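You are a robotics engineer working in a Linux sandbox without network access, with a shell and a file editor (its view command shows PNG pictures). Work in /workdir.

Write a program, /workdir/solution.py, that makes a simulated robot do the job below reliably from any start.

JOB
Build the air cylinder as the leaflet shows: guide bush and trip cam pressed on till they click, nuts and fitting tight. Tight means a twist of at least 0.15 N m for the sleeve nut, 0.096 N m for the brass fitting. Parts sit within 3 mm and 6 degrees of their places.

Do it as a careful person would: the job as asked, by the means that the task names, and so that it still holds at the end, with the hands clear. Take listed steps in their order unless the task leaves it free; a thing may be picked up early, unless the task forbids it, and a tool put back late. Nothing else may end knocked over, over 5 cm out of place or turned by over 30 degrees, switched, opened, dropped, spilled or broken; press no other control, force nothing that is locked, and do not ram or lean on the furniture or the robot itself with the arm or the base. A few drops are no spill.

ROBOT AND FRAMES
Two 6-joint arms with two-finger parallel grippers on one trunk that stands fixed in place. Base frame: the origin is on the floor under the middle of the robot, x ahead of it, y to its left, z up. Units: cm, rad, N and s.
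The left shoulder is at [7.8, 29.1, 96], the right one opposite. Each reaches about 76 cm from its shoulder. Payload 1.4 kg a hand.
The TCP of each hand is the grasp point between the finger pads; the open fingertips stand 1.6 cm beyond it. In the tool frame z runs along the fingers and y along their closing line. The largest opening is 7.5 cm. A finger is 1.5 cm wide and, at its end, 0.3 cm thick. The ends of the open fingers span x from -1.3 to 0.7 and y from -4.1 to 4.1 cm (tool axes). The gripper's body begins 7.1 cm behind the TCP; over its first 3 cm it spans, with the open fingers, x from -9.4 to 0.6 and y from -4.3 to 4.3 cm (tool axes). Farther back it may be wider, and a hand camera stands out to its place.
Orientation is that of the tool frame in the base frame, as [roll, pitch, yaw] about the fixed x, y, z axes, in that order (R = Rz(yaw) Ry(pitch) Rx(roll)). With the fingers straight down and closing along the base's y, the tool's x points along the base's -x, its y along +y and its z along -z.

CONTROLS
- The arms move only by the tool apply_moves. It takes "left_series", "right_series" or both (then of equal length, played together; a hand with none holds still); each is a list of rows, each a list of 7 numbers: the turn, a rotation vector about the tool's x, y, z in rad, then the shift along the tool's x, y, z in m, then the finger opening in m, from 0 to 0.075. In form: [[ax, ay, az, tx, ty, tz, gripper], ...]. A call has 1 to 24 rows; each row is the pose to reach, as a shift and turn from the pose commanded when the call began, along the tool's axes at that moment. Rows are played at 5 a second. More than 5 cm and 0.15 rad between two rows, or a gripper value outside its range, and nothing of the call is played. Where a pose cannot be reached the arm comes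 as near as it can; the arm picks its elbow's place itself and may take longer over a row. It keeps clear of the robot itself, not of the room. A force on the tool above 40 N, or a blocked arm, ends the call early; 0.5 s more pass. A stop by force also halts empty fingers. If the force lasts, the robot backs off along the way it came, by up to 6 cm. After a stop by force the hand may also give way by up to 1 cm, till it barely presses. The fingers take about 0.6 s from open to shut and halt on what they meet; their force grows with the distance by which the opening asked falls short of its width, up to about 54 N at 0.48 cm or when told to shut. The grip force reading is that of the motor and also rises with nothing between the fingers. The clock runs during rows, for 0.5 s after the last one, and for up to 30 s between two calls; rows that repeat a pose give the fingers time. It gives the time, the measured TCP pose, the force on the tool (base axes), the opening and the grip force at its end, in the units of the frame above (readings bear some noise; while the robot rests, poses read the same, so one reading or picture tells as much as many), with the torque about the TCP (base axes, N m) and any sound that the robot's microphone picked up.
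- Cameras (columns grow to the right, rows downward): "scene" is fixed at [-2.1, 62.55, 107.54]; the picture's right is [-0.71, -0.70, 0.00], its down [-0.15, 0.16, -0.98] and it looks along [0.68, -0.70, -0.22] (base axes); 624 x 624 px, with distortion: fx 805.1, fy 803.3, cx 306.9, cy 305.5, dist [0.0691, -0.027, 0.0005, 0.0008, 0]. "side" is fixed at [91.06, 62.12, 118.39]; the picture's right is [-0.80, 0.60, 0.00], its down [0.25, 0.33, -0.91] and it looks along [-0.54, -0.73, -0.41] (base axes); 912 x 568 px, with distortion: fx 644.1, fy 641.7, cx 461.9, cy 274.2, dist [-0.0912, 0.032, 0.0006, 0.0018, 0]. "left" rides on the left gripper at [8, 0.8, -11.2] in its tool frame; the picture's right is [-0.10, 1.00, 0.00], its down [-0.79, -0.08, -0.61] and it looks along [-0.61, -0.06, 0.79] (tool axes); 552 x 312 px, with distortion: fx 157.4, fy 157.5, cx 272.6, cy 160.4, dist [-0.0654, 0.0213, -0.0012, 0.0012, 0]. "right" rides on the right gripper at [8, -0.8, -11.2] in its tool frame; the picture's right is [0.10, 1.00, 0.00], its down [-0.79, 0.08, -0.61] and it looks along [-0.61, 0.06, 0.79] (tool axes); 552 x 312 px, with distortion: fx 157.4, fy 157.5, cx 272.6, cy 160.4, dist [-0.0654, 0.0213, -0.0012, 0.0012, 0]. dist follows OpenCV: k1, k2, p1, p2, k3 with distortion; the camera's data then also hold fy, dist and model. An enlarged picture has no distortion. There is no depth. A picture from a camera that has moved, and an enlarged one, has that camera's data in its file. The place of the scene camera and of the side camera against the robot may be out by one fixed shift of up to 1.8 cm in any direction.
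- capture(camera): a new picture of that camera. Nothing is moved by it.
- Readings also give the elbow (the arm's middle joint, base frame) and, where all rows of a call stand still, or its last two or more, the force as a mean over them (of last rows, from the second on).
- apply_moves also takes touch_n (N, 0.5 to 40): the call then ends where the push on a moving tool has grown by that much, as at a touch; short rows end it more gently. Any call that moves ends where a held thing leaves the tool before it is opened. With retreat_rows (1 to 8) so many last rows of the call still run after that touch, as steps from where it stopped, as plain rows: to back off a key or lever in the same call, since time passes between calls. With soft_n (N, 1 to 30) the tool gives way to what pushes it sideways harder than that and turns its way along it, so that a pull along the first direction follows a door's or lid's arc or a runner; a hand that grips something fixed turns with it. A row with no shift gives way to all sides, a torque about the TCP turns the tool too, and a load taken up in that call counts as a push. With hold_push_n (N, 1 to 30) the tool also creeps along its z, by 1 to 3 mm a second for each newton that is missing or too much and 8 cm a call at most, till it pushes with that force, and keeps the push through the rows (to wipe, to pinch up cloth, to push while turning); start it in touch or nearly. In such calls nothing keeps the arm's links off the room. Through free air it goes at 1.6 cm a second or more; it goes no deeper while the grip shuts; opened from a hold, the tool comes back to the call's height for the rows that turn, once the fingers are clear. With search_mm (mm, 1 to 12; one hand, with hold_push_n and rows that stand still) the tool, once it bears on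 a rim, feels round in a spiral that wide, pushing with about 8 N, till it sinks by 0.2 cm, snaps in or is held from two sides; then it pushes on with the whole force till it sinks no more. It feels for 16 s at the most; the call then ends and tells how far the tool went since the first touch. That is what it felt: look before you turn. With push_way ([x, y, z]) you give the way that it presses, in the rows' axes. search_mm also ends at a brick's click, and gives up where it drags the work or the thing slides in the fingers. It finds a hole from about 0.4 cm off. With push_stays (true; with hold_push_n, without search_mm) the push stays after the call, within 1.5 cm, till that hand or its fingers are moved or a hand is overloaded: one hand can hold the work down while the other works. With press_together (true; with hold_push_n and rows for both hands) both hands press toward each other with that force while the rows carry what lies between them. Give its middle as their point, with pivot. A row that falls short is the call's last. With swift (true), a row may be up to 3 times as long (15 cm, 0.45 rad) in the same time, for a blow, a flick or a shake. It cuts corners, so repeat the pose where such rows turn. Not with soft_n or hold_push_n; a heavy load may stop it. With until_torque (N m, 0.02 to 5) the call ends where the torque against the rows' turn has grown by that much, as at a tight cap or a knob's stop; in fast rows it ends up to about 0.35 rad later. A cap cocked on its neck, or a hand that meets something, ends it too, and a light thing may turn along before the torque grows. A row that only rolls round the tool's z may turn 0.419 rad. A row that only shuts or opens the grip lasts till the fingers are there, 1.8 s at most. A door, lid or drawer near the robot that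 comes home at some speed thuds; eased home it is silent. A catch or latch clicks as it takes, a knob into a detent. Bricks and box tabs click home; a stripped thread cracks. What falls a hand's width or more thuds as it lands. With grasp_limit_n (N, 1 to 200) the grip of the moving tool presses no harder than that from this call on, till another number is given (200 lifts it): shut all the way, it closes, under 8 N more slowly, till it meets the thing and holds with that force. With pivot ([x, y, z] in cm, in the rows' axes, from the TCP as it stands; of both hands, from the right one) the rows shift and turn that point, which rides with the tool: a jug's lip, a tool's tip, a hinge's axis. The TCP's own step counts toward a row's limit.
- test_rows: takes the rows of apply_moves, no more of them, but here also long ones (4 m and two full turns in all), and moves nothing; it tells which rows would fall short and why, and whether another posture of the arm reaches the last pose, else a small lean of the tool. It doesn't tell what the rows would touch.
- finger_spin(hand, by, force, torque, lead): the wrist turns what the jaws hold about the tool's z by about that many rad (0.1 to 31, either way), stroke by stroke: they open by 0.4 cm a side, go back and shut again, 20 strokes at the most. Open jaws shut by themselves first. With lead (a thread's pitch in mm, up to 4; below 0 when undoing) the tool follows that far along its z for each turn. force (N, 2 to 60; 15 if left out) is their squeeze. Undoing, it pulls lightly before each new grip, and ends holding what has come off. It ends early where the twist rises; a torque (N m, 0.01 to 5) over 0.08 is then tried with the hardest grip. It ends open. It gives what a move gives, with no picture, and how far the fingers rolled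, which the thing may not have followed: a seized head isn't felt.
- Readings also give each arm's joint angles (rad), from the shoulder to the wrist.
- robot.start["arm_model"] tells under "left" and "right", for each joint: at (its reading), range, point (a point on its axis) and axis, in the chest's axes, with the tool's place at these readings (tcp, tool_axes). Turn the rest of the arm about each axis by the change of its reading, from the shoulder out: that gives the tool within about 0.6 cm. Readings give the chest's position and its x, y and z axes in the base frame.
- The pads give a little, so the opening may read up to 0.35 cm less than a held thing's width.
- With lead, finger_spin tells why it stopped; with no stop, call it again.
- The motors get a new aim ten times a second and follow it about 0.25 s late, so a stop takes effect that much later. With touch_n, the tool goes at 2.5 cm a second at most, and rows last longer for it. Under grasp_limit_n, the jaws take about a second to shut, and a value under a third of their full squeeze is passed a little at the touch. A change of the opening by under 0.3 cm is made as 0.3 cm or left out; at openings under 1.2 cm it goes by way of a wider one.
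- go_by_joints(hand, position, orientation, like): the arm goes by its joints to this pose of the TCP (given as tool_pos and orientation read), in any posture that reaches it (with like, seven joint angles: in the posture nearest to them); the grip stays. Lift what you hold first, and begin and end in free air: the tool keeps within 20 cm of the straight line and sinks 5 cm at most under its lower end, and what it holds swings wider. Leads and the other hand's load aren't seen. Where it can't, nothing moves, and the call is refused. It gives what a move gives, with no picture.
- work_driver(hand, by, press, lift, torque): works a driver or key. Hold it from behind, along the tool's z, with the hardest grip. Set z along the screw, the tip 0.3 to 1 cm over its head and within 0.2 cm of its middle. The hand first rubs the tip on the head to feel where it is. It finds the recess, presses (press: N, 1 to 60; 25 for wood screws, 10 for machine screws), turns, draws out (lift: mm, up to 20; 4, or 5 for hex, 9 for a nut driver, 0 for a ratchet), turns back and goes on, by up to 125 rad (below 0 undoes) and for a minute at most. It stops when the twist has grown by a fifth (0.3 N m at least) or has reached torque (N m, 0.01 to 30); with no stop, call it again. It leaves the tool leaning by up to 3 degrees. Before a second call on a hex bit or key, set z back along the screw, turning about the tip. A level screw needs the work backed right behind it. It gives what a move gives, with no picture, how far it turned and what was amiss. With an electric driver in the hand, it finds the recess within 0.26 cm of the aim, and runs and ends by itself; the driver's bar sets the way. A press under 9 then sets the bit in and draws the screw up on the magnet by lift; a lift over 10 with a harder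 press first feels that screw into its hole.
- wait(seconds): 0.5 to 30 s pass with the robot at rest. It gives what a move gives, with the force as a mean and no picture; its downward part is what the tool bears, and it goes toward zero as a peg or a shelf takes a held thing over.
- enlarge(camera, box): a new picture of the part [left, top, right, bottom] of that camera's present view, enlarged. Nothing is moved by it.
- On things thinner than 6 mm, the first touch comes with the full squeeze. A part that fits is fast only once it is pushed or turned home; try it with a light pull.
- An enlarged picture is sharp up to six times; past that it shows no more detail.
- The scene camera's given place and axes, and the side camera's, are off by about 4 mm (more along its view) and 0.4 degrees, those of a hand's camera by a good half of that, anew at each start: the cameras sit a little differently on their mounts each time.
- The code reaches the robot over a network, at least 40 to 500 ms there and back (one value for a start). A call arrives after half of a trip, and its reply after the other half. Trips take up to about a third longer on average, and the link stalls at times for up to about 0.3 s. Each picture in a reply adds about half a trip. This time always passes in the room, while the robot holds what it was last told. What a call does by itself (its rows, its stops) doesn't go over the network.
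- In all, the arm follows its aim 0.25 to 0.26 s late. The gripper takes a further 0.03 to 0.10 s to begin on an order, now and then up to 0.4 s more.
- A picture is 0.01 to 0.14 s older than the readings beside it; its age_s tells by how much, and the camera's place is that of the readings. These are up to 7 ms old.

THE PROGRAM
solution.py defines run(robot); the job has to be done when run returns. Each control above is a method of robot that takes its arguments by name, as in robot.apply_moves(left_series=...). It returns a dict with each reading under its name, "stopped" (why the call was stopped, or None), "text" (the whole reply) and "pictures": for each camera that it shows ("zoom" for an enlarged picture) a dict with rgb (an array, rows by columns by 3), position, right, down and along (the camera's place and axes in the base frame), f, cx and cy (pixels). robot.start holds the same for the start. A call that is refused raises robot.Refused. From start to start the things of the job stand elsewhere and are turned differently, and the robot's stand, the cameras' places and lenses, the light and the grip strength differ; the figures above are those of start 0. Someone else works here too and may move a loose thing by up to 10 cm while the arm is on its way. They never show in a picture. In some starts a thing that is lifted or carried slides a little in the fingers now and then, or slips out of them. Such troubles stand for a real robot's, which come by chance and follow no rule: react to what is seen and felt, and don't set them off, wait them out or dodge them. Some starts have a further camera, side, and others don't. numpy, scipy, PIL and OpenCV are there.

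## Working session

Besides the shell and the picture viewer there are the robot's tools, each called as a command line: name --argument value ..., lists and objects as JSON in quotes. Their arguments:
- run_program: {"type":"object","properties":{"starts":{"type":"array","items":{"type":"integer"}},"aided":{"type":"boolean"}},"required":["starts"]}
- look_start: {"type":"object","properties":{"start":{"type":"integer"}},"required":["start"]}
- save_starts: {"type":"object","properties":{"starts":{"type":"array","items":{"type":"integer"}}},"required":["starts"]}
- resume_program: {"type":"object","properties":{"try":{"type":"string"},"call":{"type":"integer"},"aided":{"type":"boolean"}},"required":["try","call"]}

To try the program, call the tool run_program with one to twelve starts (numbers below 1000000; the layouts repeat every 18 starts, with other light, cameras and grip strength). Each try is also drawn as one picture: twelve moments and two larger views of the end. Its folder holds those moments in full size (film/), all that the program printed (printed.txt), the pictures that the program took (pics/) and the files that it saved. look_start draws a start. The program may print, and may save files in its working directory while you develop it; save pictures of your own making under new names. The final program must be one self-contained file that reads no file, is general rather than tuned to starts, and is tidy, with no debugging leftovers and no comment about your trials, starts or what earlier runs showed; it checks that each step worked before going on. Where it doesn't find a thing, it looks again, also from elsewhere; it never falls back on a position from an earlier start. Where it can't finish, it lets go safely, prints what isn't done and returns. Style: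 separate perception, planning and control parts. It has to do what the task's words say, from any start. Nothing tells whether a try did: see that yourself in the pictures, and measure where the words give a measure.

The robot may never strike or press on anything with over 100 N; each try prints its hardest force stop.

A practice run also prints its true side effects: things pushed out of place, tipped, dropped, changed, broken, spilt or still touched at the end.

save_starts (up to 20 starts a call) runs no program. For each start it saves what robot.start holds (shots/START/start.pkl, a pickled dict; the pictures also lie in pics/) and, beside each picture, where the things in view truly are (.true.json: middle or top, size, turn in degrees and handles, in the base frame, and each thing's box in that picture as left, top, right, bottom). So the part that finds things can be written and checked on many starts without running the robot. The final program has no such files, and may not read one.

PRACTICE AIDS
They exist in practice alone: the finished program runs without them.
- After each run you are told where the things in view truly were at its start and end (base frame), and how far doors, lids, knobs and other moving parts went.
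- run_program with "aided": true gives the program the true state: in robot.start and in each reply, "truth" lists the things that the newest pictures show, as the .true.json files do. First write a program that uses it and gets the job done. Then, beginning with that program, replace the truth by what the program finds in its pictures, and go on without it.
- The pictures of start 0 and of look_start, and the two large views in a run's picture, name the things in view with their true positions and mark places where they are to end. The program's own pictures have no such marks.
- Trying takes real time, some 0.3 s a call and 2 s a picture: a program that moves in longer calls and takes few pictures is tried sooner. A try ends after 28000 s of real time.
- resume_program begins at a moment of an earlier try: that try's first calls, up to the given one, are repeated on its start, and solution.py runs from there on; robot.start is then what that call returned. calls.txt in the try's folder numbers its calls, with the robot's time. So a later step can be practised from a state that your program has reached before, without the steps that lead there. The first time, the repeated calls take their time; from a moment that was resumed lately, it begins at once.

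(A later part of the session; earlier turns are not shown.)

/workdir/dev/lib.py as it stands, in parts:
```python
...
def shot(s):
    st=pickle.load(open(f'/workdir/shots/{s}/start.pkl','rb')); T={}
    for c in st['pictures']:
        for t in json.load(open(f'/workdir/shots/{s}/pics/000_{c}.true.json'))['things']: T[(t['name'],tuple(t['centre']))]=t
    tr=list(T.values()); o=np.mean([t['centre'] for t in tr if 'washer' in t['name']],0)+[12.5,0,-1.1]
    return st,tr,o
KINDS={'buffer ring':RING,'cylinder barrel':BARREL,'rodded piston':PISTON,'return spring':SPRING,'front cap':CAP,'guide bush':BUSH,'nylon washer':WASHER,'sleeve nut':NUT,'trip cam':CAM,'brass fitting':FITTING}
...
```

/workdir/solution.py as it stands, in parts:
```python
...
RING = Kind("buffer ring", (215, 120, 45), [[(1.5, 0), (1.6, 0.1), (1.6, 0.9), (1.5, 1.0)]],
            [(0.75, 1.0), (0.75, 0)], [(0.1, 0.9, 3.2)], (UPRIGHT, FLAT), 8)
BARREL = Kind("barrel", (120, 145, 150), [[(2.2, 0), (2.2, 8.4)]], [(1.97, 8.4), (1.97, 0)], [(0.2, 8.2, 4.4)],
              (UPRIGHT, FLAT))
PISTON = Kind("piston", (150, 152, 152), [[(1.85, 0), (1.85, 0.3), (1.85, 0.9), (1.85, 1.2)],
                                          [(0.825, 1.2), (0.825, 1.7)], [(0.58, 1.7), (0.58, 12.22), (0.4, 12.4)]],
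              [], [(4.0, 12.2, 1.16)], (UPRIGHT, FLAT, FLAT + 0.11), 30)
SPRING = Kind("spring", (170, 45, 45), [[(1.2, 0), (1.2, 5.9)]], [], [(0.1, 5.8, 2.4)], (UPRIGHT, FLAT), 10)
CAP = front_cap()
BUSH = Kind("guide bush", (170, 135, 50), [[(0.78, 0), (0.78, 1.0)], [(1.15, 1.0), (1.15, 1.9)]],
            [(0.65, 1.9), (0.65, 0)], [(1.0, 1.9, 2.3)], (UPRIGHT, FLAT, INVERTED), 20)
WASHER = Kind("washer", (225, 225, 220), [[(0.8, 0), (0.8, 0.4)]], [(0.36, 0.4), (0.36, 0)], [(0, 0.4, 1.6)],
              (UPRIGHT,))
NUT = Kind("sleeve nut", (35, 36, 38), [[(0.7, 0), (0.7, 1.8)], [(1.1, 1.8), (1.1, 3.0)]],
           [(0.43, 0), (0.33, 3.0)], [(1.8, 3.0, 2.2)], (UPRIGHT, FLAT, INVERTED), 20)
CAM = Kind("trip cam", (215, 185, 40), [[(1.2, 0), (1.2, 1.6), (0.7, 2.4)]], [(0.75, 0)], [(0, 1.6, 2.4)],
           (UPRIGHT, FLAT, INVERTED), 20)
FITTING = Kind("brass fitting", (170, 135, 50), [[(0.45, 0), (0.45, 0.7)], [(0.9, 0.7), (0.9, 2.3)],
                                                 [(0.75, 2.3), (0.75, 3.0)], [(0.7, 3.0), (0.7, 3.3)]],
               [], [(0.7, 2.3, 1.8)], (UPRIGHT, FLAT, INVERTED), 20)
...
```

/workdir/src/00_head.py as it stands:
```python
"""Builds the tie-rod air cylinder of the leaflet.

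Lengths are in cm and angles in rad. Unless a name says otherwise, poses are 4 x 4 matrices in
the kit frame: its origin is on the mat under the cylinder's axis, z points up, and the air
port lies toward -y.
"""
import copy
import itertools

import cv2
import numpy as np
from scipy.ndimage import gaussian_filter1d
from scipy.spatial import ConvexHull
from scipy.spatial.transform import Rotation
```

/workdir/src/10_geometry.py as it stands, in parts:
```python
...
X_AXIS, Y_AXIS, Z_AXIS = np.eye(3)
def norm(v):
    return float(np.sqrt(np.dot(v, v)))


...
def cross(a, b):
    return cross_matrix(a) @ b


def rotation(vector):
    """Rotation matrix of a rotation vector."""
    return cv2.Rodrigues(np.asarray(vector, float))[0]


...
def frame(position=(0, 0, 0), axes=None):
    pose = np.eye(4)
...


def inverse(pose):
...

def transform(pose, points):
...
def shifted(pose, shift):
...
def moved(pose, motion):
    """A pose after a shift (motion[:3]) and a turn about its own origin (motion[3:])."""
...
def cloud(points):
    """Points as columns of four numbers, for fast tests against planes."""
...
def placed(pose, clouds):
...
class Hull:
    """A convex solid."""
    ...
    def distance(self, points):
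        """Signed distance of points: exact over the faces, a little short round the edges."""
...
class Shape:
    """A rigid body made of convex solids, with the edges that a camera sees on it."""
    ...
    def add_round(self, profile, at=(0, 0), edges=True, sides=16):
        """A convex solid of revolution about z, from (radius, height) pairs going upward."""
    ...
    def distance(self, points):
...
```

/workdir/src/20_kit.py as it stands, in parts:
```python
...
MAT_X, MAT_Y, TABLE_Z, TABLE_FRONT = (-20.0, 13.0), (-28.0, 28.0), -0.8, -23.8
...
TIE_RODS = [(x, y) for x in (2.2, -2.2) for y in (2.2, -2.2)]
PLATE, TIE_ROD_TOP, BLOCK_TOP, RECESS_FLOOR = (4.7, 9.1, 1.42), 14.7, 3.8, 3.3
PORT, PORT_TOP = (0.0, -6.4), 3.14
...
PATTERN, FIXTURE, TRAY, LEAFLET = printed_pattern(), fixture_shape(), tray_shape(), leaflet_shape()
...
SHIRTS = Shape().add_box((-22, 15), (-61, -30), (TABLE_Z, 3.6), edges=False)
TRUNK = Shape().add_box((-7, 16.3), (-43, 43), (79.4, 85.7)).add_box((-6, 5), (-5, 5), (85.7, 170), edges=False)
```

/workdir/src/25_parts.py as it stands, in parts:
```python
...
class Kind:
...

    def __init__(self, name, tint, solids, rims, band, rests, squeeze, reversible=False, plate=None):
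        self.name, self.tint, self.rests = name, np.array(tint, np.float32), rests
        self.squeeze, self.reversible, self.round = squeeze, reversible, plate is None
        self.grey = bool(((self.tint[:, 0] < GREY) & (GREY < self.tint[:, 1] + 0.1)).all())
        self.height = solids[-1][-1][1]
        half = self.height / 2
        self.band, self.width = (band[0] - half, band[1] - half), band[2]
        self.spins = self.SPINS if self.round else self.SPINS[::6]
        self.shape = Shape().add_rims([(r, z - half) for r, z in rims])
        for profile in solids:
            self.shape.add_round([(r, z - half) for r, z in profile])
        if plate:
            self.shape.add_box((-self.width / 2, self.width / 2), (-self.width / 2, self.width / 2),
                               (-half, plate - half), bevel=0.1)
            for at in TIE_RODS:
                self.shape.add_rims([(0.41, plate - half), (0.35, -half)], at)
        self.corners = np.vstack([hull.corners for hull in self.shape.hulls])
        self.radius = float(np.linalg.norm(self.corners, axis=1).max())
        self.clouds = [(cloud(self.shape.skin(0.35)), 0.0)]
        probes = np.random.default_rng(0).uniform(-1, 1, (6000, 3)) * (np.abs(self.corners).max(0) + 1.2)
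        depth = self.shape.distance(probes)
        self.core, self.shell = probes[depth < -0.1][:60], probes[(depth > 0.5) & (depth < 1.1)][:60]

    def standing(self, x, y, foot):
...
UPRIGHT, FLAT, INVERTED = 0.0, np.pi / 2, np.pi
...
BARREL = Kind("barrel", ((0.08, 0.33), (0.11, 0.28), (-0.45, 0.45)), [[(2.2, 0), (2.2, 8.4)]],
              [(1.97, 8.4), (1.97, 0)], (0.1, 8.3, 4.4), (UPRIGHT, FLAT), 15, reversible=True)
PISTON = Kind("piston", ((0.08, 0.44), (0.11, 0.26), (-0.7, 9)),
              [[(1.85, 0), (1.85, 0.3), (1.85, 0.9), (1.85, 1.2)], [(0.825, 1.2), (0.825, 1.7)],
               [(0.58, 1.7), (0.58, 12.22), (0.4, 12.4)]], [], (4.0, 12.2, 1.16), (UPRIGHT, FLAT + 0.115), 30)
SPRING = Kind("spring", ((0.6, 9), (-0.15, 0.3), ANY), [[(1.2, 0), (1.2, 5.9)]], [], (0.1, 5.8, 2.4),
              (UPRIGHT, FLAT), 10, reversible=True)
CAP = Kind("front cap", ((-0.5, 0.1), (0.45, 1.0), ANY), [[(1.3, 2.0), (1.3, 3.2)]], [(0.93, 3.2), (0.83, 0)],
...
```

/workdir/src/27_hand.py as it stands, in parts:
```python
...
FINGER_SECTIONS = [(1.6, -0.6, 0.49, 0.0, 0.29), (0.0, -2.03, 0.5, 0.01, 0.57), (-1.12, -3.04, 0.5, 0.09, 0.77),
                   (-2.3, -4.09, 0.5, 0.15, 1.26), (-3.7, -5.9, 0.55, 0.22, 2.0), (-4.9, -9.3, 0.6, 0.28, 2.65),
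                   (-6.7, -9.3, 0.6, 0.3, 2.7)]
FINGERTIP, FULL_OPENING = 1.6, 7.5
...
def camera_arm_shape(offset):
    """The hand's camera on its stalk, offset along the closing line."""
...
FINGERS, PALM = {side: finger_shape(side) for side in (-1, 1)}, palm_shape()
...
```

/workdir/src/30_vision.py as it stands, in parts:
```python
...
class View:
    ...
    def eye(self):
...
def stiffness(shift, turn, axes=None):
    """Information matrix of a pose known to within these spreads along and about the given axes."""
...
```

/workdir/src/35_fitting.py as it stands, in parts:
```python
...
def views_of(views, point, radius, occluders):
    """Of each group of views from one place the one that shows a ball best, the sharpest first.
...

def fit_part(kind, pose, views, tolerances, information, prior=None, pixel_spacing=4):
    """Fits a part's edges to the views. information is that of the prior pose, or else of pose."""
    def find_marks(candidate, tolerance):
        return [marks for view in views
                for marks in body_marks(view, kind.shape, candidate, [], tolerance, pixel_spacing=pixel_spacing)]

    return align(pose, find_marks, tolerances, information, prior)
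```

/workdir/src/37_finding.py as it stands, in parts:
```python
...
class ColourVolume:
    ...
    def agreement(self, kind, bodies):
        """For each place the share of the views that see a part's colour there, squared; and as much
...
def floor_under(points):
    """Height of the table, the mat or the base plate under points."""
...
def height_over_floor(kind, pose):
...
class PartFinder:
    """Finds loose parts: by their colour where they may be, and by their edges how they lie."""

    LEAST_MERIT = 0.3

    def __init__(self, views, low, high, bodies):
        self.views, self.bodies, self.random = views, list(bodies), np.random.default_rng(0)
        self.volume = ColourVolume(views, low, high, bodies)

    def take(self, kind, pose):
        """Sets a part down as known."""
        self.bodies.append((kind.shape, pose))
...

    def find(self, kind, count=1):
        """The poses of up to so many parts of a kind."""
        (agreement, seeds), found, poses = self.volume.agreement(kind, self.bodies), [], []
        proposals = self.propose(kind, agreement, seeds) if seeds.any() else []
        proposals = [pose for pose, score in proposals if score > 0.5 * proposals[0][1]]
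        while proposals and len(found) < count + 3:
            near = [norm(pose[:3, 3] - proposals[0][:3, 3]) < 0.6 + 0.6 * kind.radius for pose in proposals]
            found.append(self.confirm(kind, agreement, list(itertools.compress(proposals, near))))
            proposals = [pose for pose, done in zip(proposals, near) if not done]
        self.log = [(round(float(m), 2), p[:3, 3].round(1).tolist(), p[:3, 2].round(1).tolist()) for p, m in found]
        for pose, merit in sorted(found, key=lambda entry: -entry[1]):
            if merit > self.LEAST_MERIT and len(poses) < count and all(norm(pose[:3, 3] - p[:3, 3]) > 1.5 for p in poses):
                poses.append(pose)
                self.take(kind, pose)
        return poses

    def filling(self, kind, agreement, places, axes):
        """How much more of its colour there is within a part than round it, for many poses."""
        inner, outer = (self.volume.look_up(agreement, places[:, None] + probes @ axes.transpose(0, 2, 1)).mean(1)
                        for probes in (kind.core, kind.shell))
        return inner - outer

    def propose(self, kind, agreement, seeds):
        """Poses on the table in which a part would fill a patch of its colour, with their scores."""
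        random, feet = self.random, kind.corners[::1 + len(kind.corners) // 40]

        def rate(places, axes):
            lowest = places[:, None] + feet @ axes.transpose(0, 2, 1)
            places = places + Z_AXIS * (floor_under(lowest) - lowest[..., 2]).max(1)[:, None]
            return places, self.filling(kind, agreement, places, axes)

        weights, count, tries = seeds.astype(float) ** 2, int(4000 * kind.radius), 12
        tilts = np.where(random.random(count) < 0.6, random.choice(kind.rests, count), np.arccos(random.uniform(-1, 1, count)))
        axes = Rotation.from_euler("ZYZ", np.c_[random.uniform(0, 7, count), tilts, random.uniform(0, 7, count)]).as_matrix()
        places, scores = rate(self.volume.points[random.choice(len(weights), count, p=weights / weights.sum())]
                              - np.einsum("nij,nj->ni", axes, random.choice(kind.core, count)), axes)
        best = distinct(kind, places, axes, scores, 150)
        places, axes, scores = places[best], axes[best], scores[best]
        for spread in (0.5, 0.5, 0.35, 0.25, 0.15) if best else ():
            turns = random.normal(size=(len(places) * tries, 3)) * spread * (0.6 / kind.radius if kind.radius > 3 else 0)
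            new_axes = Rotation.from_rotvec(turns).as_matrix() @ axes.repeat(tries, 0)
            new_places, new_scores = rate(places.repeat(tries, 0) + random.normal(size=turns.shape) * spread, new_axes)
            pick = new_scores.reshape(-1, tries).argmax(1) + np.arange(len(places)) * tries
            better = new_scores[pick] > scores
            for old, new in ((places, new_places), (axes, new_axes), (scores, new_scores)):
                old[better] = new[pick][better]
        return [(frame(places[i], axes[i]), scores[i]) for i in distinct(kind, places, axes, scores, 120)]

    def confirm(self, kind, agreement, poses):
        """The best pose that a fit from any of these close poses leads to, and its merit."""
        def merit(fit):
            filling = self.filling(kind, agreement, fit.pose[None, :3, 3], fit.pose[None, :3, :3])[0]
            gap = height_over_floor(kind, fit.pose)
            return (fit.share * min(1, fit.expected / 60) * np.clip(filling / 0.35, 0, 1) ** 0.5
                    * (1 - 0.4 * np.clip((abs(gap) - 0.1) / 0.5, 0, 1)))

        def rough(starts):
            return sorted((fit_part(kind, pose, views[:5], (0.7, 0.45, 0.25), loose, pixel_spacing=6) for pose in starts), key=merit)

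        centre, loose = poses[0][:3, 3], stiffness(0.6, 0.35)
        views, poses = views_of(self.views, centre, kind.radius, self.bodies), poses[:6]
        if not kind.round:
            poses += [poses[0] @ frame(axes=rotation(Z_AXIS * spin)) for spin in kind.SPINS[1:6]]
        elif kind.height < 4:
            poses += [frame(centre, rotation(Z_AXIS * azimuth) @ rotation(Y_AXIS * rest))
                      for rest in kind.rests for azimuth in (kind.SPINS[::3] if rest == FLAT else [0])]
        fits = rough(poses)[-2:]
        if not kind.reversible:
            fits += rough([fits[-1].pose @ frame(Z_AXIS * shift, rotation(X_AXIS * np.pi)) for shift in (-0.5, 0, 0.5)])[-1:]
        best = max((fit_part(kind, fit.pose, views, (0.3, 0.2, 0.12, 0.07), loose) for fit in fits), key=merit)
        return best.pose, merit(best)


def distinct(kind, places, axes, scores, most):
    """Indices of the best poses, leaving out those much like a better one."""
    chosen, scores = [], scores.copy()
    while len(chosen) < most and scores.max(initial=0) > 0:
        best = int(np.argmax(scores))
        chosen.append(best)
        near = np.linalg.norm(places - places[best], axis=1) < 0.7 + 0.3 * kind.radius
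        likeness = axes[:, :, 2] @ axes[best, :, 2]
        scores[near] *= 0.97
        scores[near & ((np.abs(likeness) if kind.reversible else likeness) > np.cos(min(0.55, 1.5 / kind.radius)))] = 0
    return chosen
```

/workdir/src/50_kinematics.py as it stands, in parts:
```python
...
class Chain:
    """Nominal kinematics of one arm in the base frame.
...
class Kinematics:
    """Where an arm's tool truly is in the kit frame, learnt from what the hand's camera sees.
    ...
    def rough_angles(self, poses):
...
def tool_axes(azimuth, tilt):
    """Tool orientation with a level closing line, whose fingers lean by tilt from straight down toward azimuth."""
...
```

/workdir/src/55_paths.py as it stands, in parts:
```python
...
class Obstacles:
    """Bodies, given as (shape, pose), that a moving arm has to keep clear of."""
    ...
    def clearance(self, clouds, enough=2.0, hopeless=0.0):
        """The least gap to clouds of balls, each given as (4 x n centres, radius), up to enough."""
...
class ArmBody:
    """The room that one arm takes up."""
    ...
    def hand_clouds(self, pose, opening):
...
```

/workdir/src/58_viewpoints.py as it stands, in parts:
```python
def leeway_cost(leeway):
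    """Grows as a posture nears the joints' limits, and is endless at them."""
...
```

```bash
cd /workdir && python - <<'E'
p='/workdir/src/37_finding.py'; s=open(p).read()
a=s.index('    def find(self'); b=s.index('    def filling')
s=s[:a]+'''    def find(self, kind, count=1):
        """The poses of up to so many parts of a kind."""
        (agreement, seeds), found, poses = self.volume.agreement(kind, self.bodies), [], []
        proposals = self.propose(kind, agreement, seeds) if seeds.any() else []
        proposals = [pose for pose, score in proposals if score > 0.4 * proposals[0][1]]
        while proposals and len(found) < count + 6 and sum(merit > self.SURE_MERIT for _, merit in found) < count:
            near = [norm(transform(pose, kind.heart) - transform(proposals[0], kind.heart)) < 2.0 for pose in proposals]
            found.append(self.confirm(kind, agreement, list(itertools.compress(proposals, near))))
            proposals = [pose for pose, done in zip(proposals, near) if not done]
        self.log = [(round(float(m), 2), p[:3, 3].round(1).tolist(), p[:3, 2].round(1).tolist()) for p, m in found]
        for pose, merit in sorted(found, key=lambda entry: -entry[1]):
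            if merit > self.LEAST_MERIT and len(poses) < count and all(norm(pose[:3, 3] - p[:3, 3]) > 1.5 for p in poses):
                poses.append(pose)
                self.take(kind, pose)
        return poses

'''+s[b:]
s=s.replace('LEAST_MERIT = 0.3','LEAST_MERIT, SURE_MERIT = 0.32, 0.48')
a=s.index('    def confirm(self'); b=s.index('def distinct')
s=s[:a]+'''    def confirm(self, kind, agreement, poses):
        """The best pose that a fit from about these poses leads to, and its merit."""
        def merit(fit):
            filling = self.filling(kind, agreement, fit.pose[None, :3, 3], fit.pose[None, :3, :3])[0]
            return (fit.share * min(1, fit.expected / 60) * np.clip(filling / 0.3, 0, 1) ** 0.5
                    * (1 - 0.4 * np.clip((abs(height_over_floor(kind, fit.pose)) - 0.1) / 0.5, 0, 1)))

        def rough(start):
            heart = frame(kind.heart)
            start = fit_part(kind.bulk, start @ heart, views[:5], (0.7, 0.45, 0.25), loose, pixel_spacing=6)
            if kind.heart.any():
                return fit_part(kind.shape, start.pose @ inverse(heart), views[:5], (1.0, 0.5, 0.25), loose, pixel_spacing=8)
            return start

        def polish(starts):
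            return max((fit_part(kind.shape, fit.pose, views, (0.3, 0.2, 0.12, 0.07), loose)
                        for fit in sorted(map(rough, starts), key=merit)[-2:]), key=merit)

        centre, loose = transform(poses[0], kind.heart), stiffness(0.6, 0.35)
        views = views_of(self.views, centre, kind.radius, self.bodies)
        resting = [rotation(Z_AXIS * azimuth) @ rotation(Y_AXIS * rest) for rest in kind.rests
                   for azimuth in (kind.SPINS[::3] if 0 < rest < np.pi else [0] if kind.round else kind.SPINS[:6])]
        best = polish(poses[:5] + [frame(centre - axes @ kind.heart, axes) for axes in resting])
        for attempt in range(4):
            if merit(best) < 0.15 or (attempt > 0 and merit(best) > self.SURE_MERIT):
                break
            flips = [best.pose @ frame(2 * kind.heart + Z_AXIS * shift, rotation(X_AXIS * np.pi)) for shift in (-0.5, 0, 0.5)]
            nudges = [moved(best.pose, self.random.normal(size=6) * np.repeat([0.35, 0.7 / kind.radius], 3)) for _ in range(8)]
            best = max(best, polish(nudges if attempt or kind.reversible else flips), key=merit)
        return best.pose, merit(best)


'''+s[b:]
s=s.replace('''            turns = random.normal(size=(len(places) * tries, 3)) * spread * (0.6 / kind.radius if kind.radius > 3 else 0)
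''','''            turns = random.normal(size=(len(places) * tries, 3)) * spread * (0.6 / kind.radius if kind.radius > 3 else 0)
''')
s=s.replace("near = np.linalg.norm(places - places[best], axis=1) < 0.7 + 0.3 * kind.radius","near = np.linalg.norm(hearts - hearts[best], axis=1) < 1.5")
s=s.replace("    chosen, scores = [], scores.copy()\n","    chosen, scores, hearts = [], scores.copy(), places + axes @ kind.heart\n")
s=s.replace("np.cos(min(0.55, 1.5 / kind.radius))","0.87").replace("scores[near] *= 0.97","scores[near] *= 0.93")
open(p,'w').write(s)
p='/workdir/src/35_fitting.py'; s=open(p).read()
s=s.replace('def fit_part(kind,','def fit_part(shape,').replace('view, kind.shape, candidate','view, shape, candidate')
open(p,'w').write(s)
p='/workdir/src/25_parts.py'; s=open(p).read()
s=s.replace('''        probes = np.random.default_rng(0).uniform(-1, 1, (6000, 3)) * (np.abs(self.corners).max(0) + 1.2)
        depth = self.shape.distance(probes)
        self.core, self.shell = probes[depth < -0.1][:60], probes[(depth > 0.5) & (depth < 1.1)][:60]
''','''        self.heart, self.bulk = np.zeros(3), self.shape
        if slender:
            self.heart, self.bulk = Z_AXIS * (0.6 - half), Shape()
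            for profile in solids[:2]:
                self.bulk.add_round([(r, z - 0.6) for r, z in profile])
        probes = np.random.default_rng(0).uniform(-1, 1, (6000, 3)) * (np.abs(self.corners).max(0) + 1.2)
        depth = self.bulk.distance(probes)
        self.core = probes[depth < -0.1][:60] + self.heart
        self.shell = probes[(depth > 0.5) & (depth < 1.1)][:60] + self.heart
''').replace('plate=None):','plate=None, slender=False):').replace('(UPRIGHT, FLAT + 0.115), 30)','(UPRIGHT, FLAT + 0.115), 30,\n              slender=True)').replace('(-0.7, 9))','ANY)')
open(p,'w').write(s)
E
export OMP_NUM_THREADS=1 OPENBLAS_NUM_THREADS=1; python dev/findtest.py | sort
```

```text
18 40s ring 61 (1.1) spri 50 (1.6) cap 52 (2.9) cam 61 (1.6) fitt 56 (1.5) bush 61 (1.2) nut 52 (4.8) barr 37/15 (11.0) pist 56/12 (11.1)
19 60s ring 69 spri 47/27 cap 52 cam 67 fitt 51/30 bush 62 nut 54 barr 41/18 pist 60
20 45s ring 64 spri 48 cap 51 cam 77 fitt 53 bush 71 nut 56 barr 38/21 pist 59
21 55s ring 64 spri 47/37 cap 57 cam 80 fitt 60 bush 73 nut 57 barr 42/26 pist 61
22 56s ring 64 spri 48 cap 56 cam 70 fitt 52 bush 41/34 XXX[(0.41, [3.4, 30.5, 0.5], [-0.0, -0.9, -0.3]), (0.34, [3.4, 29.9, 0.5], [-0.4, 0.1, -0.9])] TRUE [([3.4, 29.6, 0.2], [0.0, 0.9, 0.4])] nut 54 barr 41/40 pist 59/14
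23 51s ring 64 spri 51 cap 57 cam 79 fitt 56 bush 65 nut 56 barr 46/37 pist 62
24 48s ring 65 spri 37/31 XXX[(0.37, [14.2, 27.3, 3.2], [0.0, -0.0, 1.0]), (0.31, [13.9, 25.1, 0.7], [0.1, 1.0, -0.1])] TRUE [([14.2, 27.3, 2.1], [0.0, -0.0, 1.0])] cap 54 cam 73 fitt 49 bush 56 nut 49 barr 46/45 pist 60
25 62s ring 64 spri 61 cap 56 cam 77 fitt 56 bush 63 nut 55 barr 42/18 pist 55/8
26 98s ring 59 spri 43/32 cap 51 cam 76 fitt 52/28 bush 61 nut 51 barr 39/15 pist 30/28 XXX[(0.3, [21.7, -12.3, 4.3], [0.8, -0.0, 0.6]), (0.28, [18.9, -11.0, 0.9], [0.2, 1.0, -0.2])] TRUE [([22.7, 23.5, 0.5], [1.0, -0.1, -0.1])]
27 44s ring 63 spri 48 cap 57 cam 75 fitt 53 bush 60 nut 55 barr 43/24 pist 59
28 63s ring 60 spri 57 cap 56 cam 74 fitt 62 bush 70 nut 56 barr 41/15 pist 60
29 61s ring 57 spri 49 cap 51 cam 75 fitt 56/31 bush 64 nut 54 barr 37/18 pist 57
30 50s ring 63 spri 49 cap 52 cam 59 fitt 52/25 bush 60 nut 53 barr 43/14 pist 56
31 51s ring 65 spri 53 cap 53 cam 76 fitt 56/33 bush 56 nut 54 barr 42/26 pist 56
32 63s ring 63 spri 56 cap 55 cam 75 fitt 57/30 bush 61 nut 52 barr 48/48 pist 60
33 51s ring 62 spri 49 cap 48 cam 74 fitt 53 bush 52 XXX[(0.52, [-0.3, 30.4, 0.2], [-0.0, 0.0, -1.0])] TRUE [([-0.3, 30.4, 0.1], [-0.0, -0.1, -1.0])] nut 55 barr 44/43 pist 56
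34 53s ring 69 spri 51 cap 54 cam 77 fitt 56 bush 63 nut 55 barr 41/19 pist 55
35 58s ring 63 spri 46/26 cap 57 cam 77 fitt 53 bush 69 nut 53 barr 43/21 pist 56
```

```bash
cd /workdir && python - <<'E'
p='/workdir/src/37_finding.py'; s=open(p).read()
s=s.replace('''for shift in (-0.5, 0, 0.5)]''','''
                     for shift in (-1, -0.5, 0, 0.5, 1)]''').replace('np.pi)) \n','np.pi))\n')
s=s.replace('polish(nudges if attempt or kind.reversible else flips)','polish(nudges if attempt else flips)')
s=s.replace('return (fit.share * min(1,','return (fit.share / kind.clarity * min(1,')
s=s.replace('LEAST_MERIT, SURE_MERIT = 0.32, 0.48','LEAST_MERIT, SURE_MERIT = 0.6, 0.85').replace('if merit(best) < 0.15','if merit(best) < 0.35')
s=s.replace('nudges = [moved(best.pose, self.random.normal(size=6) * np.repeat([0.35, 0.7 / kind.radius], 3)) for _ in range(8)]','nudges = [moved(best.pose, self.random.normal(size=6) * np.repeat([0.4, 0.7 / kind.radius], 3)) for _ in range(6)]\n            nudges.append(shifted(best.pose, -Z_AXIS * height_over_floor(kind, best.pose)))')
open(p,'w').write(s)
p='/workdir/src/25_parts.py'; s=open(p).read()
s=s.replace('slender=False):','slender=False, clarity=0.55):').replace('self.squeeze, self.reversible, self.round = squeeze, reversible, plate is None','self.squeeze, self.reversible, self.round, self.clarity = squeeze, reversible, plate is None, clarity')
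s=s.replace('15, reversible=True)\nPISTON','15, reversible=True, clarity=0.41)\nPISTON').replace('10, reversible=True)','10, reversible=True, clarity=0.48)')
open(p,'w').write(s)
E
export OMP_NUM_THREADS=1 OPENBLAS_NUM_THREADS=1; python dev/findtest.py noside | sort
```

```text
18 27s ring 110 (0.9) spri 109 (1.4) cap 93 (2.9) cam 110 (1.2) fitt 101 (1.5) bush 109 (1.3) nut 91 (4.6) barr 92 (2.4) pist 101 (8.5)
19 43s ring 121 spri 104 cap 32/27 XXX[(0.32, [-18.4, 25.5, 3.1], [1.0, 0.1, 0.1]), (0.27, [-19.8, 24.0, 2.4], [-1.0, -0.0, -0.1])] TRUE [([-20.4, 26.0, 1.4], [-0.2, 0.1, 1.0])] cam 124 fitt 92 bush 112 nut 99 barr 102 pist 110
20 40s ring 110 spri 101 cap 92 cam 142 fitt 95 bush 136 nut 57/39 XXX[(1.17, [-8.2, -5.8, 1.0], [-0.2, -1.0, 0.0]), (1.08, [-16.5, 1.1, 1.0], [-0.0, 1.0, -0.0]), (1.02, [12.8, 6.9, 1.0], [-0.4, 0.9, 0.0]), (0.58, [-6.2, -19.4, 1.2], [0.2, -1.0, -0.1]), (0.39, [-10.8, 23.7, 1.2], [-1.0, -0.1, -0.1])] TRUE [([-5.7, -19.4, 1.1], [-0.2, 1.0, 0.0]), ([-16.5, 1.1, 1.1], [-0.0, 1.0, -0.0]), ([12.7, 6.8, 1.1], [-0.4, 0.9, -0.0]), ([-8.2, -5.8, 1.1], [-0.2, -1.0, -0.0])] barr 92 pist 112
21 32s ring 114 spri 92 cap 105 cam 146 fitt 111/55 bush 129 nut 107 barr 98 pist 109
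22 44s ring 113 spri 100 cap 103 cam 127 fitt 95 bush 64/62 XXX[(0.64, [3.5, 29.5, 0.5], [-0.1, -0.9, -0.5]), (0.62, [3.4, 29.9, 0.4], [-0.0, 0.1, -1.0])] TRUE [([3.4, 29.6, 0.2], [0.0, 0.9, 0.4])] nut 99 barr 99 pist 107/15
23 44s ring 119 spri 98 cap 107 cam 146 fitt 105 bush 120 nut 80/69 XXX[(1.08, [6.8, -19.0, 1.1], [0.5, -0.9, -0.0]), (1.08, [-19.5, -24.1, 1.0], [-0.4, -0.9, 0.2]), (1.02, [10.5, -24.1, 1.1], [1.0, 0.0, 0.0]), (0.8, [-24.7, 3.6, 0.7], [-0.8, 0.0, 0.6]), (0.69, [-24.8, -3.7, 0.6], [-0.9, -0.1, 0.5])] TRUE [([5.8, -24.1, 1.1], [-0.5, -0.9, 0.0]), ([10.5, -24.1, 1.1], [1.0, 0.0, 0.0]), ([6.8, -19.0, 1.1], [0.5, -0.8, 0.0]), ([-19.5, -24.1, 1.0], [-0.4, -0.9, 0.2])] barr 112 pist 112
24 42s ring 118 spri 81/53 XXX[(0.81, [14.2, 27.3, 3.1], [0.0, 0.0, 1.0]), (0.53, [16.5, 27.7, 0.6], [-1.0, -0.3, -0.1])] TRUE [([14.2, 27.3, 2.1], [0.0, -0.0, 1.0])] cap 99 cam 132 fitt 89/56 bush 104 nut 52/22 XXX[(1.03, [-7.3, 5.6, 1.0], [0.1, -1.0, -0.0]), (1.0, [-17.1, -12.4, 1.1], [-1.0, -0.2, 0.0]), (0.91, [-4.0, -13.3, 1.1], [0.2, 1.0, 0.0]), (0.52, [9.9, -19.6, 1.8], [0.8, 0.1, -0.6]), (0.22, [-5.2, -8.8, 1.5], [0.2, -1.0, 0.0])] TRUE [([10.3, -19.2, 1.1], [-0.9, 0.4, -0.0]), ([-7.3, 5.6, 1.1], [0.1, -1.0, -0.0]), ([-17.1, -12.4, 1.1], [-1.0, -0.2, 0.0]), ([-4.0, -13.3, 1.1], [0.2, 1.0, -0.0])] barr 103 XXX[(1.03, [-15.9, 30.3, 3.7], [0.0, -0.3, -1.0])] TRUE [([-15.9, 29.9, 3.8], [-0.0, 0.3, 1.0])] pist 111
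25 30s ring 109 spri 128 cap 102 cam 139 fitt 106 bush 115 nut 100 barr 103 pist 101/17
26 47s ring 109 spri 94 cap 93 cam 137 fitt 96/56 bush 114 nut 91 barr 91 pist 53/50 XXX[(0.53, [21.7, -19.5, 4.2], [0.8, -0.0, 0.6]), (0.5, [19.0, -7.0, 0.7], [0.1, 1.0, -0.1])] TRUE [([22.7, 23.5, 0.5], [1.0, -0.1, -0.1])]
27 29s ring 112 spri 118 cap 102 cam 134 fitt 95 bush 107 nut 98 barr 100 pist 108
28 36s ring 112 spri 125 cap 104 cam 134 fitt 113 bush 131 nut 108 barr 98/43 pist 111
29 29s ring 103 spri 107 cap 89 cam 135 fitt 96/59 bush 115 nut 96 barr 89 pist 105
30 33s ring 107 spri 102 cap 96 cam 103 fitt 91/44 bush 110 nut 96 barr 106/31 pist 104
31 29s ring 112 spri 115 cap 94 cam 137 fitt 102/73 bush 90 nut 97 barr 101 pist 102
32 32s ring 114 spri 126 cap 99 cam 133 fitt 106/51 bush 110 nut 92 barr 118 pist 107
33 32s ring 111 spri 102 cap 88 cam 136 fitt 90 bush 94 XXX[(0.94, [-0.3, 30.4, 0.2], [-0.0, 0.0, -1.0])] TRUE [([-0.3, 30.4, 0.1], [-0.0, -0.1, -1.0])] nut 98 barr 88 pist 102
34 31s ring 121 spri 112 cap 98 cam 141 fitt 94 bush 104/40 nut 98 barr 99 pist 103
35 32s ring 113 spri 101 cap 105 cam 142 fitt 98 bush 127 nut 100 barr 106 pist 105
```

```bash
cd /workdir
sed -i 's/^import copy/import copy\nimport functools/; s/^from scipy.spatial import ConvexHull/from scipy.sparse.csgraph import dijkstra\nfrom scipy.spatial import ConvexHull/' src/00_head.py
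cat > src/28_job.py <<'E'


class Place:
    """Where a part belongs in the cylinder.

    foot is the height of its lower end there, and mouth that at which it meets what guides it. It may
    be let go up to drop above its place. fastening is None, "click" or the twist (N m) to screw it to.
    """

    def __init__(self, kind, at, foot, mouth, drop=0.0, fastening=None):
        self.kind, self.pose, self.depth = kind, kind.standing(*at, foot), mouth - foot
        self.drop, self.fastening = drop, fastening


AXIS = (0.0, 0.0)
CAP_TOP, PISTON_TOP = 13.2, 16.7
PLACES = [Place(RING, AXIS, RECESS_FLOOR, BLOCK_TOP, drop=3.6),
          Place(BARREL, AXIS, RECESS_FLOOR, BLOCK_TOP, drop=0.9),
          Place(PISTON, AXIS, 4.3, 11.7),
          Place(SPRING, AXIS, 5.5, PISTON_TOP, drop=3.6),
          Place(CAP, AXIS, 11.2, PISTON_TOP, drop=0.3),
          Place(BUSH, AXIS, 13.4, PISTON_TOP, fastening="click"),
          *[Place(WASHER, at, CAP_TOP, TIE_ROD_TOP, drop=0.6) for at in TIE_RODS],
          *[Place(NUT, at, CAP_TOP + 0.4, TIE_ROD_TOP, fastening=0.15) for at in TIE_RODS],
          Place(CAM, AXIS, 15.5, PISTON_TOP, fastening="click"),
          Place(FITTING, PORT, PORT_TOP - 0.7, PORT_TOP, fastening=0.096)]
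E
cat > src/60_grasps.py <<'E'


# =============================================================================================
# Planning: grips, and the way of a part from where it lies to its place
# =============================================================================================

PAD = Hull(np.array([(x, y, z) for z, back, front, _, _ in FINGER_SECTIONS[:2] for x in (back, front) for y in (-9, 9)]))
PAD_POINTS = ((-0.05, 0, 1.15), (-0.35, 0, 0.7))
OUTERMOST = np.vstack([hull.corners for shape in (PALM, camera_arm_shape(0.8), camera_arm_shape(-0.8))
                       for hull in shape.hulls])
OUTERMOST = Hull(OUTERMOST).corners


@functools.cache
def grips_of(kind):
    """Poses of the tool in a part's frame, up to a spin about its axis, and how poorly each holds it."""
    low, high = kind.band
    line, needed = np.outer(np.linspace(low, high, 60), Z_AXIS), min(high - low, 1.2)
    levels = [level for index, level in enumerate(np.arange(high + 0.25, low - 0.3, -0.25))
              if min(high - level, level - low) < 0.8 or index % 5 == 0]
    part, poses, costs = Obstacles([(kind.shape, np.eye(4))]), [], []
    for lean, level, pad in itertools.product(np.radians(np.arange(-180, 180, 10)), levels, PAD_POINTS):
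        axes = tool_axes(0, lean)
        pose = frame(Z_AXIS * level - axes @ pad, axes)
        contact = (PAD.distance(transform(inverse(pose), line)) < -0.08).mean() * (high - low)
        if contact > min(0.5, 0.7 * needed) and part.clearance(placed(pose, [ArmBody.PALM_CLOUD]), 0.6) > 0.5:
            poses.append(pose)
            costs.append(1.5 * max(0, 1 - contact / needed) + 0.15 * (pad[2] > 1))
    return np.array(poses), np.array(costs)


def levelled(kind, pose):
    """The same pose of a round part, spun so that its y axis is level."""
    if not kind.round:
        return pose
    axis = pose[:3, 2]
    tilt, azimuth = np.arccos(np.clip(axis[2], -1, 1)), np.arctan2(axis[1], axis[0])
    return frame(pose[:3, 3], rotation(Z_AXIS * azimuth) @ rotation(Y_AXIS * tilt))


class Hold:
    """How an arm holds a part at a station: the part's pose, the tool's, the opening with which the
    hand comes and goes, and how far it rises straight up from there."""

    def __init__(self, station, arm, tool, opening, rise, cost):
        self.station, self.arm, self.tool, self.opening, self.rise, self.cost = station, arm, tool, opening, rise, cost

    @property
    def top(self):
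        return shifted(self.tool, Z_AXIS * self.rise)


class Station:
    """A pose in which a part is taken up or let go, with the holds that the arms have on it there."""

    FLOOR_GAP, LEAST_GAP, FREE_GAP = 0.17, 0.12, 1.5

    def __init__(self, kind, pose, arms, room, grips, least_rise=2.5, cost=0.0):
        self.kind, self.pose, self.arms, self.room, self.least_rise = kind, pose, arms, room, least_rise
        self.part = Obstacles([(kind.shape, pose)])
        spins = np.array([frame(axes=rotation(Z_AXIS * spin)) for spin in kind.spins])
        self.tools, self.holds = pose @ spins[None] @ grips[:, None], {}
        self.guesses = np.full((len(arms), *self.tools.shape[:2]), np.inf)
        half = kind.width / 2 + 0.5
        tips = [(x, side * (half + outer), z) for z, back, front, _, outer in FINGER_SECTIONS[:2] + FINGER_SECTIONS[-2:-1]
                for x in (back, front) for side in (-1, 1)]
        free = self.tools[..., 2, 2] < 0.3
        for points, gap in ((np.array(tips), self.FLOOR_GAP), (OUTERMOST, 0.7)):
            points = self.tools[free][:, None, :3, 3] + points @ self.tools[free][:, :3, :3].transpose(0, 2, 1)
            free[free] = (points[..., 2] - floor_under(points)).min(1) > gap
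        for guesses, arm in zip(self.guesses, arms):
            leeway = [arm.kinematics.leeway(arm.kinematics.rough_angles(frame(Z_AXIS * rise) @ self.tools[free]))
                      for rise in (0, least_rise + 0.5)]
            guesses[free] = cost + leeway_cost(np.minimum(*leeway) - 0.02) + 0.3 * (1 + self.tools[free][:, 2, 2])
        self.costs = self.guesses.min(2)

    def hold(self, arm_index, grip):
        """The best hold of one arm with one grip, or None. costs is exact for it from then on."""
        if (arm_index, grip) not in self.holds:
            guesses, best = self.guesses[arm_index, grip], None
            for spin in np.argsort(guesses):
                if guesses[spin] >= (best.cost - 0.1 if best else np.inf):
                    break
                hold = self.examine(self.arms[arm_index], self.tools[grip, spin], guesses[spin])
                best = hold if hold and (not best or hold.cost < best.cost) else best
            self.holds[arm_index, grip], self.costs[arm_index, grip] = best, best.cost if best else np.inf
        return self.holds[arm_index, grip]

    def examine(self, arm, tool, cost):
        gap = self.room.clearance(arm.body.hand_clouds(tool, self.kind.width), 0.7, self.LEAST_GAP)
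        for play, penalty in ((0.7, 0), (0.35, 0.4)) if gap > self.LEAST_GAP else ():
            opening = min(self.kind.width + 2 * play, FULL_OPENING)
            way = self.way_up(arm, tool, opening)
            if way:
                rise, least, last = way
                return Hold(self, arm, tool, opening, rise,
                            cost + penalty + 2.5 * (0.7 - min(gap, least)) + 1.5 * max(0, self.FREE_GAP - last))
        return None

    def way_up(self, arm, tool, opening):
        """How far the hand rises till it is free, the least gap on the way and the gap at its end; or None."""
        least, way = 0.7, None
        for rise in sorted({0, 1.2, 2.5, *(self.least_rise + np.array([0, 1.5, 3, 5, 7.5, 10, 13]))}):
            pose = shifted(tool, Z_AXIS * rise)
            angles = arm.kinematics.rough_angles(pose)
            if arm.kinematics.leeway(angles) < 0.06:
                break
            clouds = arm.body.clouds(angles, opening, pose=pose)
            gap, past_part = (body.clearance(clouds, self.FREE_GAP + 0.1, self.LEAST_GAP) for body in (self.room, self.part))
            if min(gap, past_part) < self.LEAST_GAP:
                break
            least = min(least, gap)
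            if rise >= self.least_rise:
                load = placed(shifted(self.pose, Z_AXIS * rise), self.kind.clouds)
                last = min(gap, past_part + 0.4, self.room.clearance(load, self.FREE_GAP))
                way = (rise, least, last) if not way or last > way[2] + 0.1 else way
                if last >= self.FREE_GAP:
                    break
        return way


def transfer(source, target, grip_costs):
    """The cheapest pair of holds with one arm and one grip at two stations, and its cost."""
    best = np.inf, None
    while True:
        totals = source.costs + target.costs + grip_costs
        choice = np.unravel_index(totals.argmin(), totals.shape)
        if totals[choice] >= best[0] - 0.15:
            return best
        holds = [target.hold(*choice)]
        holds = holds[0] and [source.hold(*choice), *holds]
        if holds and all(holds) and holds[0].cost + holds[1].cost + grip_costs[choice[1]] < best[0]:
            best = holds[0].cost + holds[1].cost + grip_costs[choice[1]], holds


class Carriage:
    """Plans how a part gets to its place, if need be by setting it down and taking it anew."""

    REGRIP_COST = 3.0

    def __init__(self, place, arms, bodies):
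        self.place, self.kind, self.arms, self.room = place, place.kind, arms, Obstacles(bodies)

    def goals(self, arms, grips):
        drops = [drop for drop in (0, 0.3, 0.6, 0.9, 1.5, 2.2, 2.9, 3.6) if drop <= self.place.drop]
        return [Station(self.kind, shifted(self.place.pose, Z_AXIS * drop), arms, self.room, grips,
                        max(2.5, self.place.depth + 1.5 - drop), 0.8 * drop) for drop in drops]

    def free_spots(self, count):
        """Places on the mat, well apart, with the most room round them."""
        xs, ys = np.meshgrid(np.arange(MAT_X[0] + 4, MAT_X[1] - 3, 1.5), np.arange(MAT_Y[0] + 4, MAT_Y[1] - 3, 1.5))
        spots, chosen = np.c_[xs.ravel(), ys.ravel(), np.zeros(xs.size)], []
        room = np.array([self.room.clearance([(cloud([spot + Z_AXIS * z for z in (0.6, 4, 8)]), 0)], 7.0) for spot in spots])
        while len(chosen) < count and room.max() > min(self.kind.radius, 4.0) + 1.2:
            chosen.append(spots[room.argmax()])
            room[np.linalg.norm(spots - chosen[-1], axis=1) < 9] = 0
        return chosen

    def rests(self, arms, grips):
        stations = []
        for spot, rest in itertools.product(self.free_spots(6), self.kind.rests):
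            lying = 0 < rest < np.pi
            for azimuth in self.kind.SPINS[::2] if lying else [0] if self.kind.round else self.kind.SPINS[:6:2]:
                pose = frame(spot, rotation(Z_AXIS * azimuth) @ rotation(Y_AXIS * rest))
                pose = shifted(pose, -Z_AXIS * height_over_floor(self.kind, pose))
                corners = transform(pose, self.kind.corners)
                footing = np.linalg.norm(corners[corners[:, 2] < 0.05] - spot, axis=1).max()
                if not floor_under(corners).any() and self.room.clearance(placed(pose, self.kind.clouds), 1.1) > 1:
                    stations.append(Station(self.kind, pose, arms, self.room, grips,
                                            cost=0.1 if lying else max(0.0, 0.3 * self.kind.height / footing - 0.7)))
        return stations

    def first_move(self, pose):
        """The holds with which to take the part from a pose and to set it down, and the cost of its whole way."""
        grips, grip_costs = grips_of(self.kind)
        flips = [np.eye(4), frame(axes=rotation(X_AXIS * np.pi))][:1 + self.kind.reversible]
        starts = [Station(self.kind, levelled(self.kind, pose @ flip), self.arms, self.room, grips) for flip in flips]
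        goals = self.goals(self.arms, grips)
        cost, holds = self.search(starts, [], goals, grip_costs)
        if cost > self.REGRIP_COST + 1.5:
            cost, holds = self.search(starts, self.rests(self.arms, grips), goals, grip_costs)
        return cost, holds

    def search(self, starts, rests, goals, grip_costs):
        """Shortest way through the stations; a step is examined only once it lies on the best way."""
        stations, steps = starts + rests + goals, {}
        first_goal, lengths = len(starts + rests), np.full((len(stations),) * 2, np.inf)
        while True:
            costs = np.array([station.costs for station in stations])
            for a in {0, len(starts) - 1} if steps else range(first_goal):
                lengths[a, len(starts):] = (costs[a] + costs[len(starts):] + grip_costs).min((1, 2)) + self.REGRIP_COST
            lengths[:first_goal, first_goal:] = (costs[:first_goal, None] + costs[first_goal:] + grip_costs).min((2, 3)) + self.REGRIP_COST
            for (a, b), (cost, _) in steps.items():
                lengths[a, b] = cost + self.REGRIP_COST
            totals, before, _ = dijkstra(lengths, indices=range(len(starts)), return_predecessors=True, min_only=True)
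            way = [first_goal + int(totals[first_goal:].argmin())]
            if totals[way[0]] > 4 * self.REGRIP_COST + 15:
                return np.inf, None
            while before[way[0]] >= 0:
                way.insert(0, before[way[0]])
            unknown = [step for step in zip(way, way[1:]) if step not in steps]
            if not unknown:
                self.log = [steps[step][1] for step in zip(way, way[1:])]
                return totals[way[-1]] - self.REGRIP_COST, steps[way[0], way[1]][1]
            a, b = unknown[0] if unknown[0][0] < len(starts) else unknown[-1]
            steps[a, b] = transfer(stations[a], stations[b], grip_costs)
E
cat > dev/plantest.py <<'E'
exec(open('dev/lib.py').read())
R=pickle.load(open('dev/truthfit.pkl','rb')); ROOMS=pickle.load(open('dev/rooms.pkl','rb'))
class FakeArm:
    def __init__(s,st,side,o):
        s.side=side; s.chain=Chain(st['arm_model'][side],np.array(st['chest position'],float)); s.kinematics=Kinematics(s.chain,o); s.body=ArmBody(s.kinematics,np.copysign(.8,s.chain.base[1]))
def describe(h):
    g=inverse(h.station.pose)@h.tool; lean=np.degrees(np.arctan2(g[:3,2]@cross(g[:3,1],Z_AXIS),-g[2,2]))
    return '%s t%d l%d r%.0f c%.1f'%(h.arm.side[0],np.degrees(np.arccos(-h.tool[2,2])),round(lean),h.rise,h.cost)
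def job(s):
    st,tr,o=shot(s%18); arms=[FakeArm(st,h,o) for h in('left','right')]; out=[]
    room=[(FIXTURE,np.eye(4)),(SHIRTS,np.eye(4)),*zip((TRUNK,TRAY,LEAFLET),ROOMS[s])]
    parts=[[KINDS[r[0]],r[1],False] for r in R[s]]; T0=time.time()
    for pl in PLACES:
        p=next(p for p in parts if p[0] is pl.kind and not p[2]); t0=time.time()
        C=Carriage(pl,arms,room+[(q[0].shape,q[1]) for q in parts if q is not p]); c,h=C.first_move(p[1])
        d=f'{pl.kind.name.split()[-1]} {c:.1f} x{len(C.log) if h else 0} {time.time()-t0:.0f}s'
        if h and len(sys.argv)>1: d+=' '+' | '.join(describe(a)+' > '+describe(b)+' z%.1f'%b.station.pose[2,3] for a,b in C.log)+' drop %.1f\n'%(C.log[-1][1].station.pose[2,3]-pl.pose[2,3])
        out.append(d); p[1],p[2]=pl.pose,True
    print(s,int(o[0]),'%.0fs'%(time.time()-T0),', '.join(out),flush=True)
if __name__=='__main__':
  import multiprocessing as mp
  with mp.Pool(2) as p: p.map(job,[int(a) for a in sys.argv[1:]] or range(18,36),1)
E
export OMP_NUM_THREADS=1 OPENBLAS_NUM_THREADS=1; timeout 550 python dev/plantest.py 18 28
```

```text
18 59 19s ring inf x0 1s, barrel inf x0 8s, piston 0.2 x1 0s l t50 l50 r6 c0.1 > l t50 l50 r12 c0.1 z10.5 drop 0.0
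, spring 4.1 x1 2s l t60 l60 r4 c1.2 > l t59 l60 r10 c2.8 z10.6 drop 2.2
, cap 0.7 x1 0s l t50 l50 r2 c0.1 > l t50 l50 r7 c0.6 z12.8 drop 0.0
, bush 2.2 x1 0s l t50 l50 r6 c0.1 > l t50 l50 r5 c1.4 z14.3 drop 0.0
, washer 3.4 x1 0s l t49 l50 r2 c1.2 > l t50 l50 r4 c2.0 z14.0 drop 0.6
, washer 3.4 x1 0s r t50 l50 r2 c1.2 > r t50 l50 r4 c2.0 z14.0 drop 0.6
, washer 2.7 x1 1s l t50 l50 r2 c1.2 > l t50 l50 r4 c1.1 z14.0 drop 0.6
, washer 2.7 x1 1s r t50 l50 r2 c1.2 > r t50 l50 r4 c1.1 z14.0 drop 0.6
, nut 3.3 x1 0s r t9 l100 r6 c0.1 > r t100 l100 r4 c2.4 z15.1 drop 0.0
, nut 0.9 x1 0s r t10 l80 r2 c0.2 > r t80 l80 r4 c0.6 z15.1 drop 0.0
, nut 3.8 x2 1s r t50 l140 r2 c0.1 > r t50 l140 r2 c0.2 z1.1 | r t30 l60 r2 c0.1 > r t59 l60 r4 c0.1 z15.1 drop 0.0
, nut 0.4 x1 0s r t0 l90 r2 c0.0 > r t90 l90 r4 c0.4 z15.1 drop 0.0
, cam 5.2 x2 3s l t12 l-110 r2 c0.1 > l t19 l-110 r2 c0.1 z1.2 | l t30 l60 r2 c0.1 > l t59 l60 r3 c1.5 z16.7 drop 0.0
, fitting 1.0 x1 0s r t29 l60 r2 c0.0 > r t59 l60 r4 c0.3 z4.1 drop 0.0

28 44 41s ring inf x0 1s, barrel 3.5 x1 5s l t19 l20 r2 c0.0 > l t20 l20 r2 c3.2 z8.4 drop 0.9
, piston 0.1 x1 1s l t29 l30 r2 c0.0 > l t29 l30 r12 c0.0 z10.5 drop 0.0
, spring 2.7 x1 9s r t20 l20 r2 c0.0 > r t20 l20 r10 c2.3 z10.6 drop 2.2
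, cap 0.6 x1 1s r t40 l40 r10 c0.1 > r t40 l40 r7 c0.5 z12.8 drop 0.0
, bush 1.9 x1 1s r t20 l-20 r2 c0.0 > r t19 l-20 r5 c1.3 z14.3 drop 0.0
, washer 2.6 x1 2s r t21 l20 r4 c1.1 > r t20 l20 r4 c1.3 z14.0 drop 0.6
, washer 2.5 x1 2s r t21 l-20 r2 c1.1 > r t19 l-20 r4 c1.2 z14.0 drop 0.6
, washer 2.4 x1 4s r t10 l-10 r2 c1.1 > r t9 l-10 r4 c1.1 z14.0 drop 0.6
, washer 2.4 x1 4s r t10 l10 r2 c1.1 > r t10 l10 r4 c1.0 z14.0 drop 0.6
, nut 3.5 x2 4s r t0 l-90 r2 c0.1 > r t0 l-90 r2 c0.1 z1.1 | l t30 l60 r10 c0.1 > l t59 l60 r4 c0.1 z15.1 drop 0.0
, nut 0.4 x1 0s r t30 l-60 r2 c0.0 > r t59 l-60 r4 c0.1 z15.1 drop 0.0
, nut 5.4 x2 4s r t15 l-90 r2 c1.1 > r t0 l-90 r2 c0.1 z1.1 | r t30 l60 r2 c0.1 > r t59 l60 r4 c0.1 z15.1 drop 0.0
, nut 0.2 x1 0s r t29 l60 r2 c0.0 > r t59 l60 r4 c0.1 z15.1 drop 0.0
, cam 1.7 x1 4s r t20 l20 r12 c0.4 > r t20 l20 r3 c1.2 z16.7 drop 0.0
, fitting 1.1 x1 0s r t40 l-50 r2 c0.1 > r t49 l-50 r4 c0.4 z4.1 drop 0.0
```

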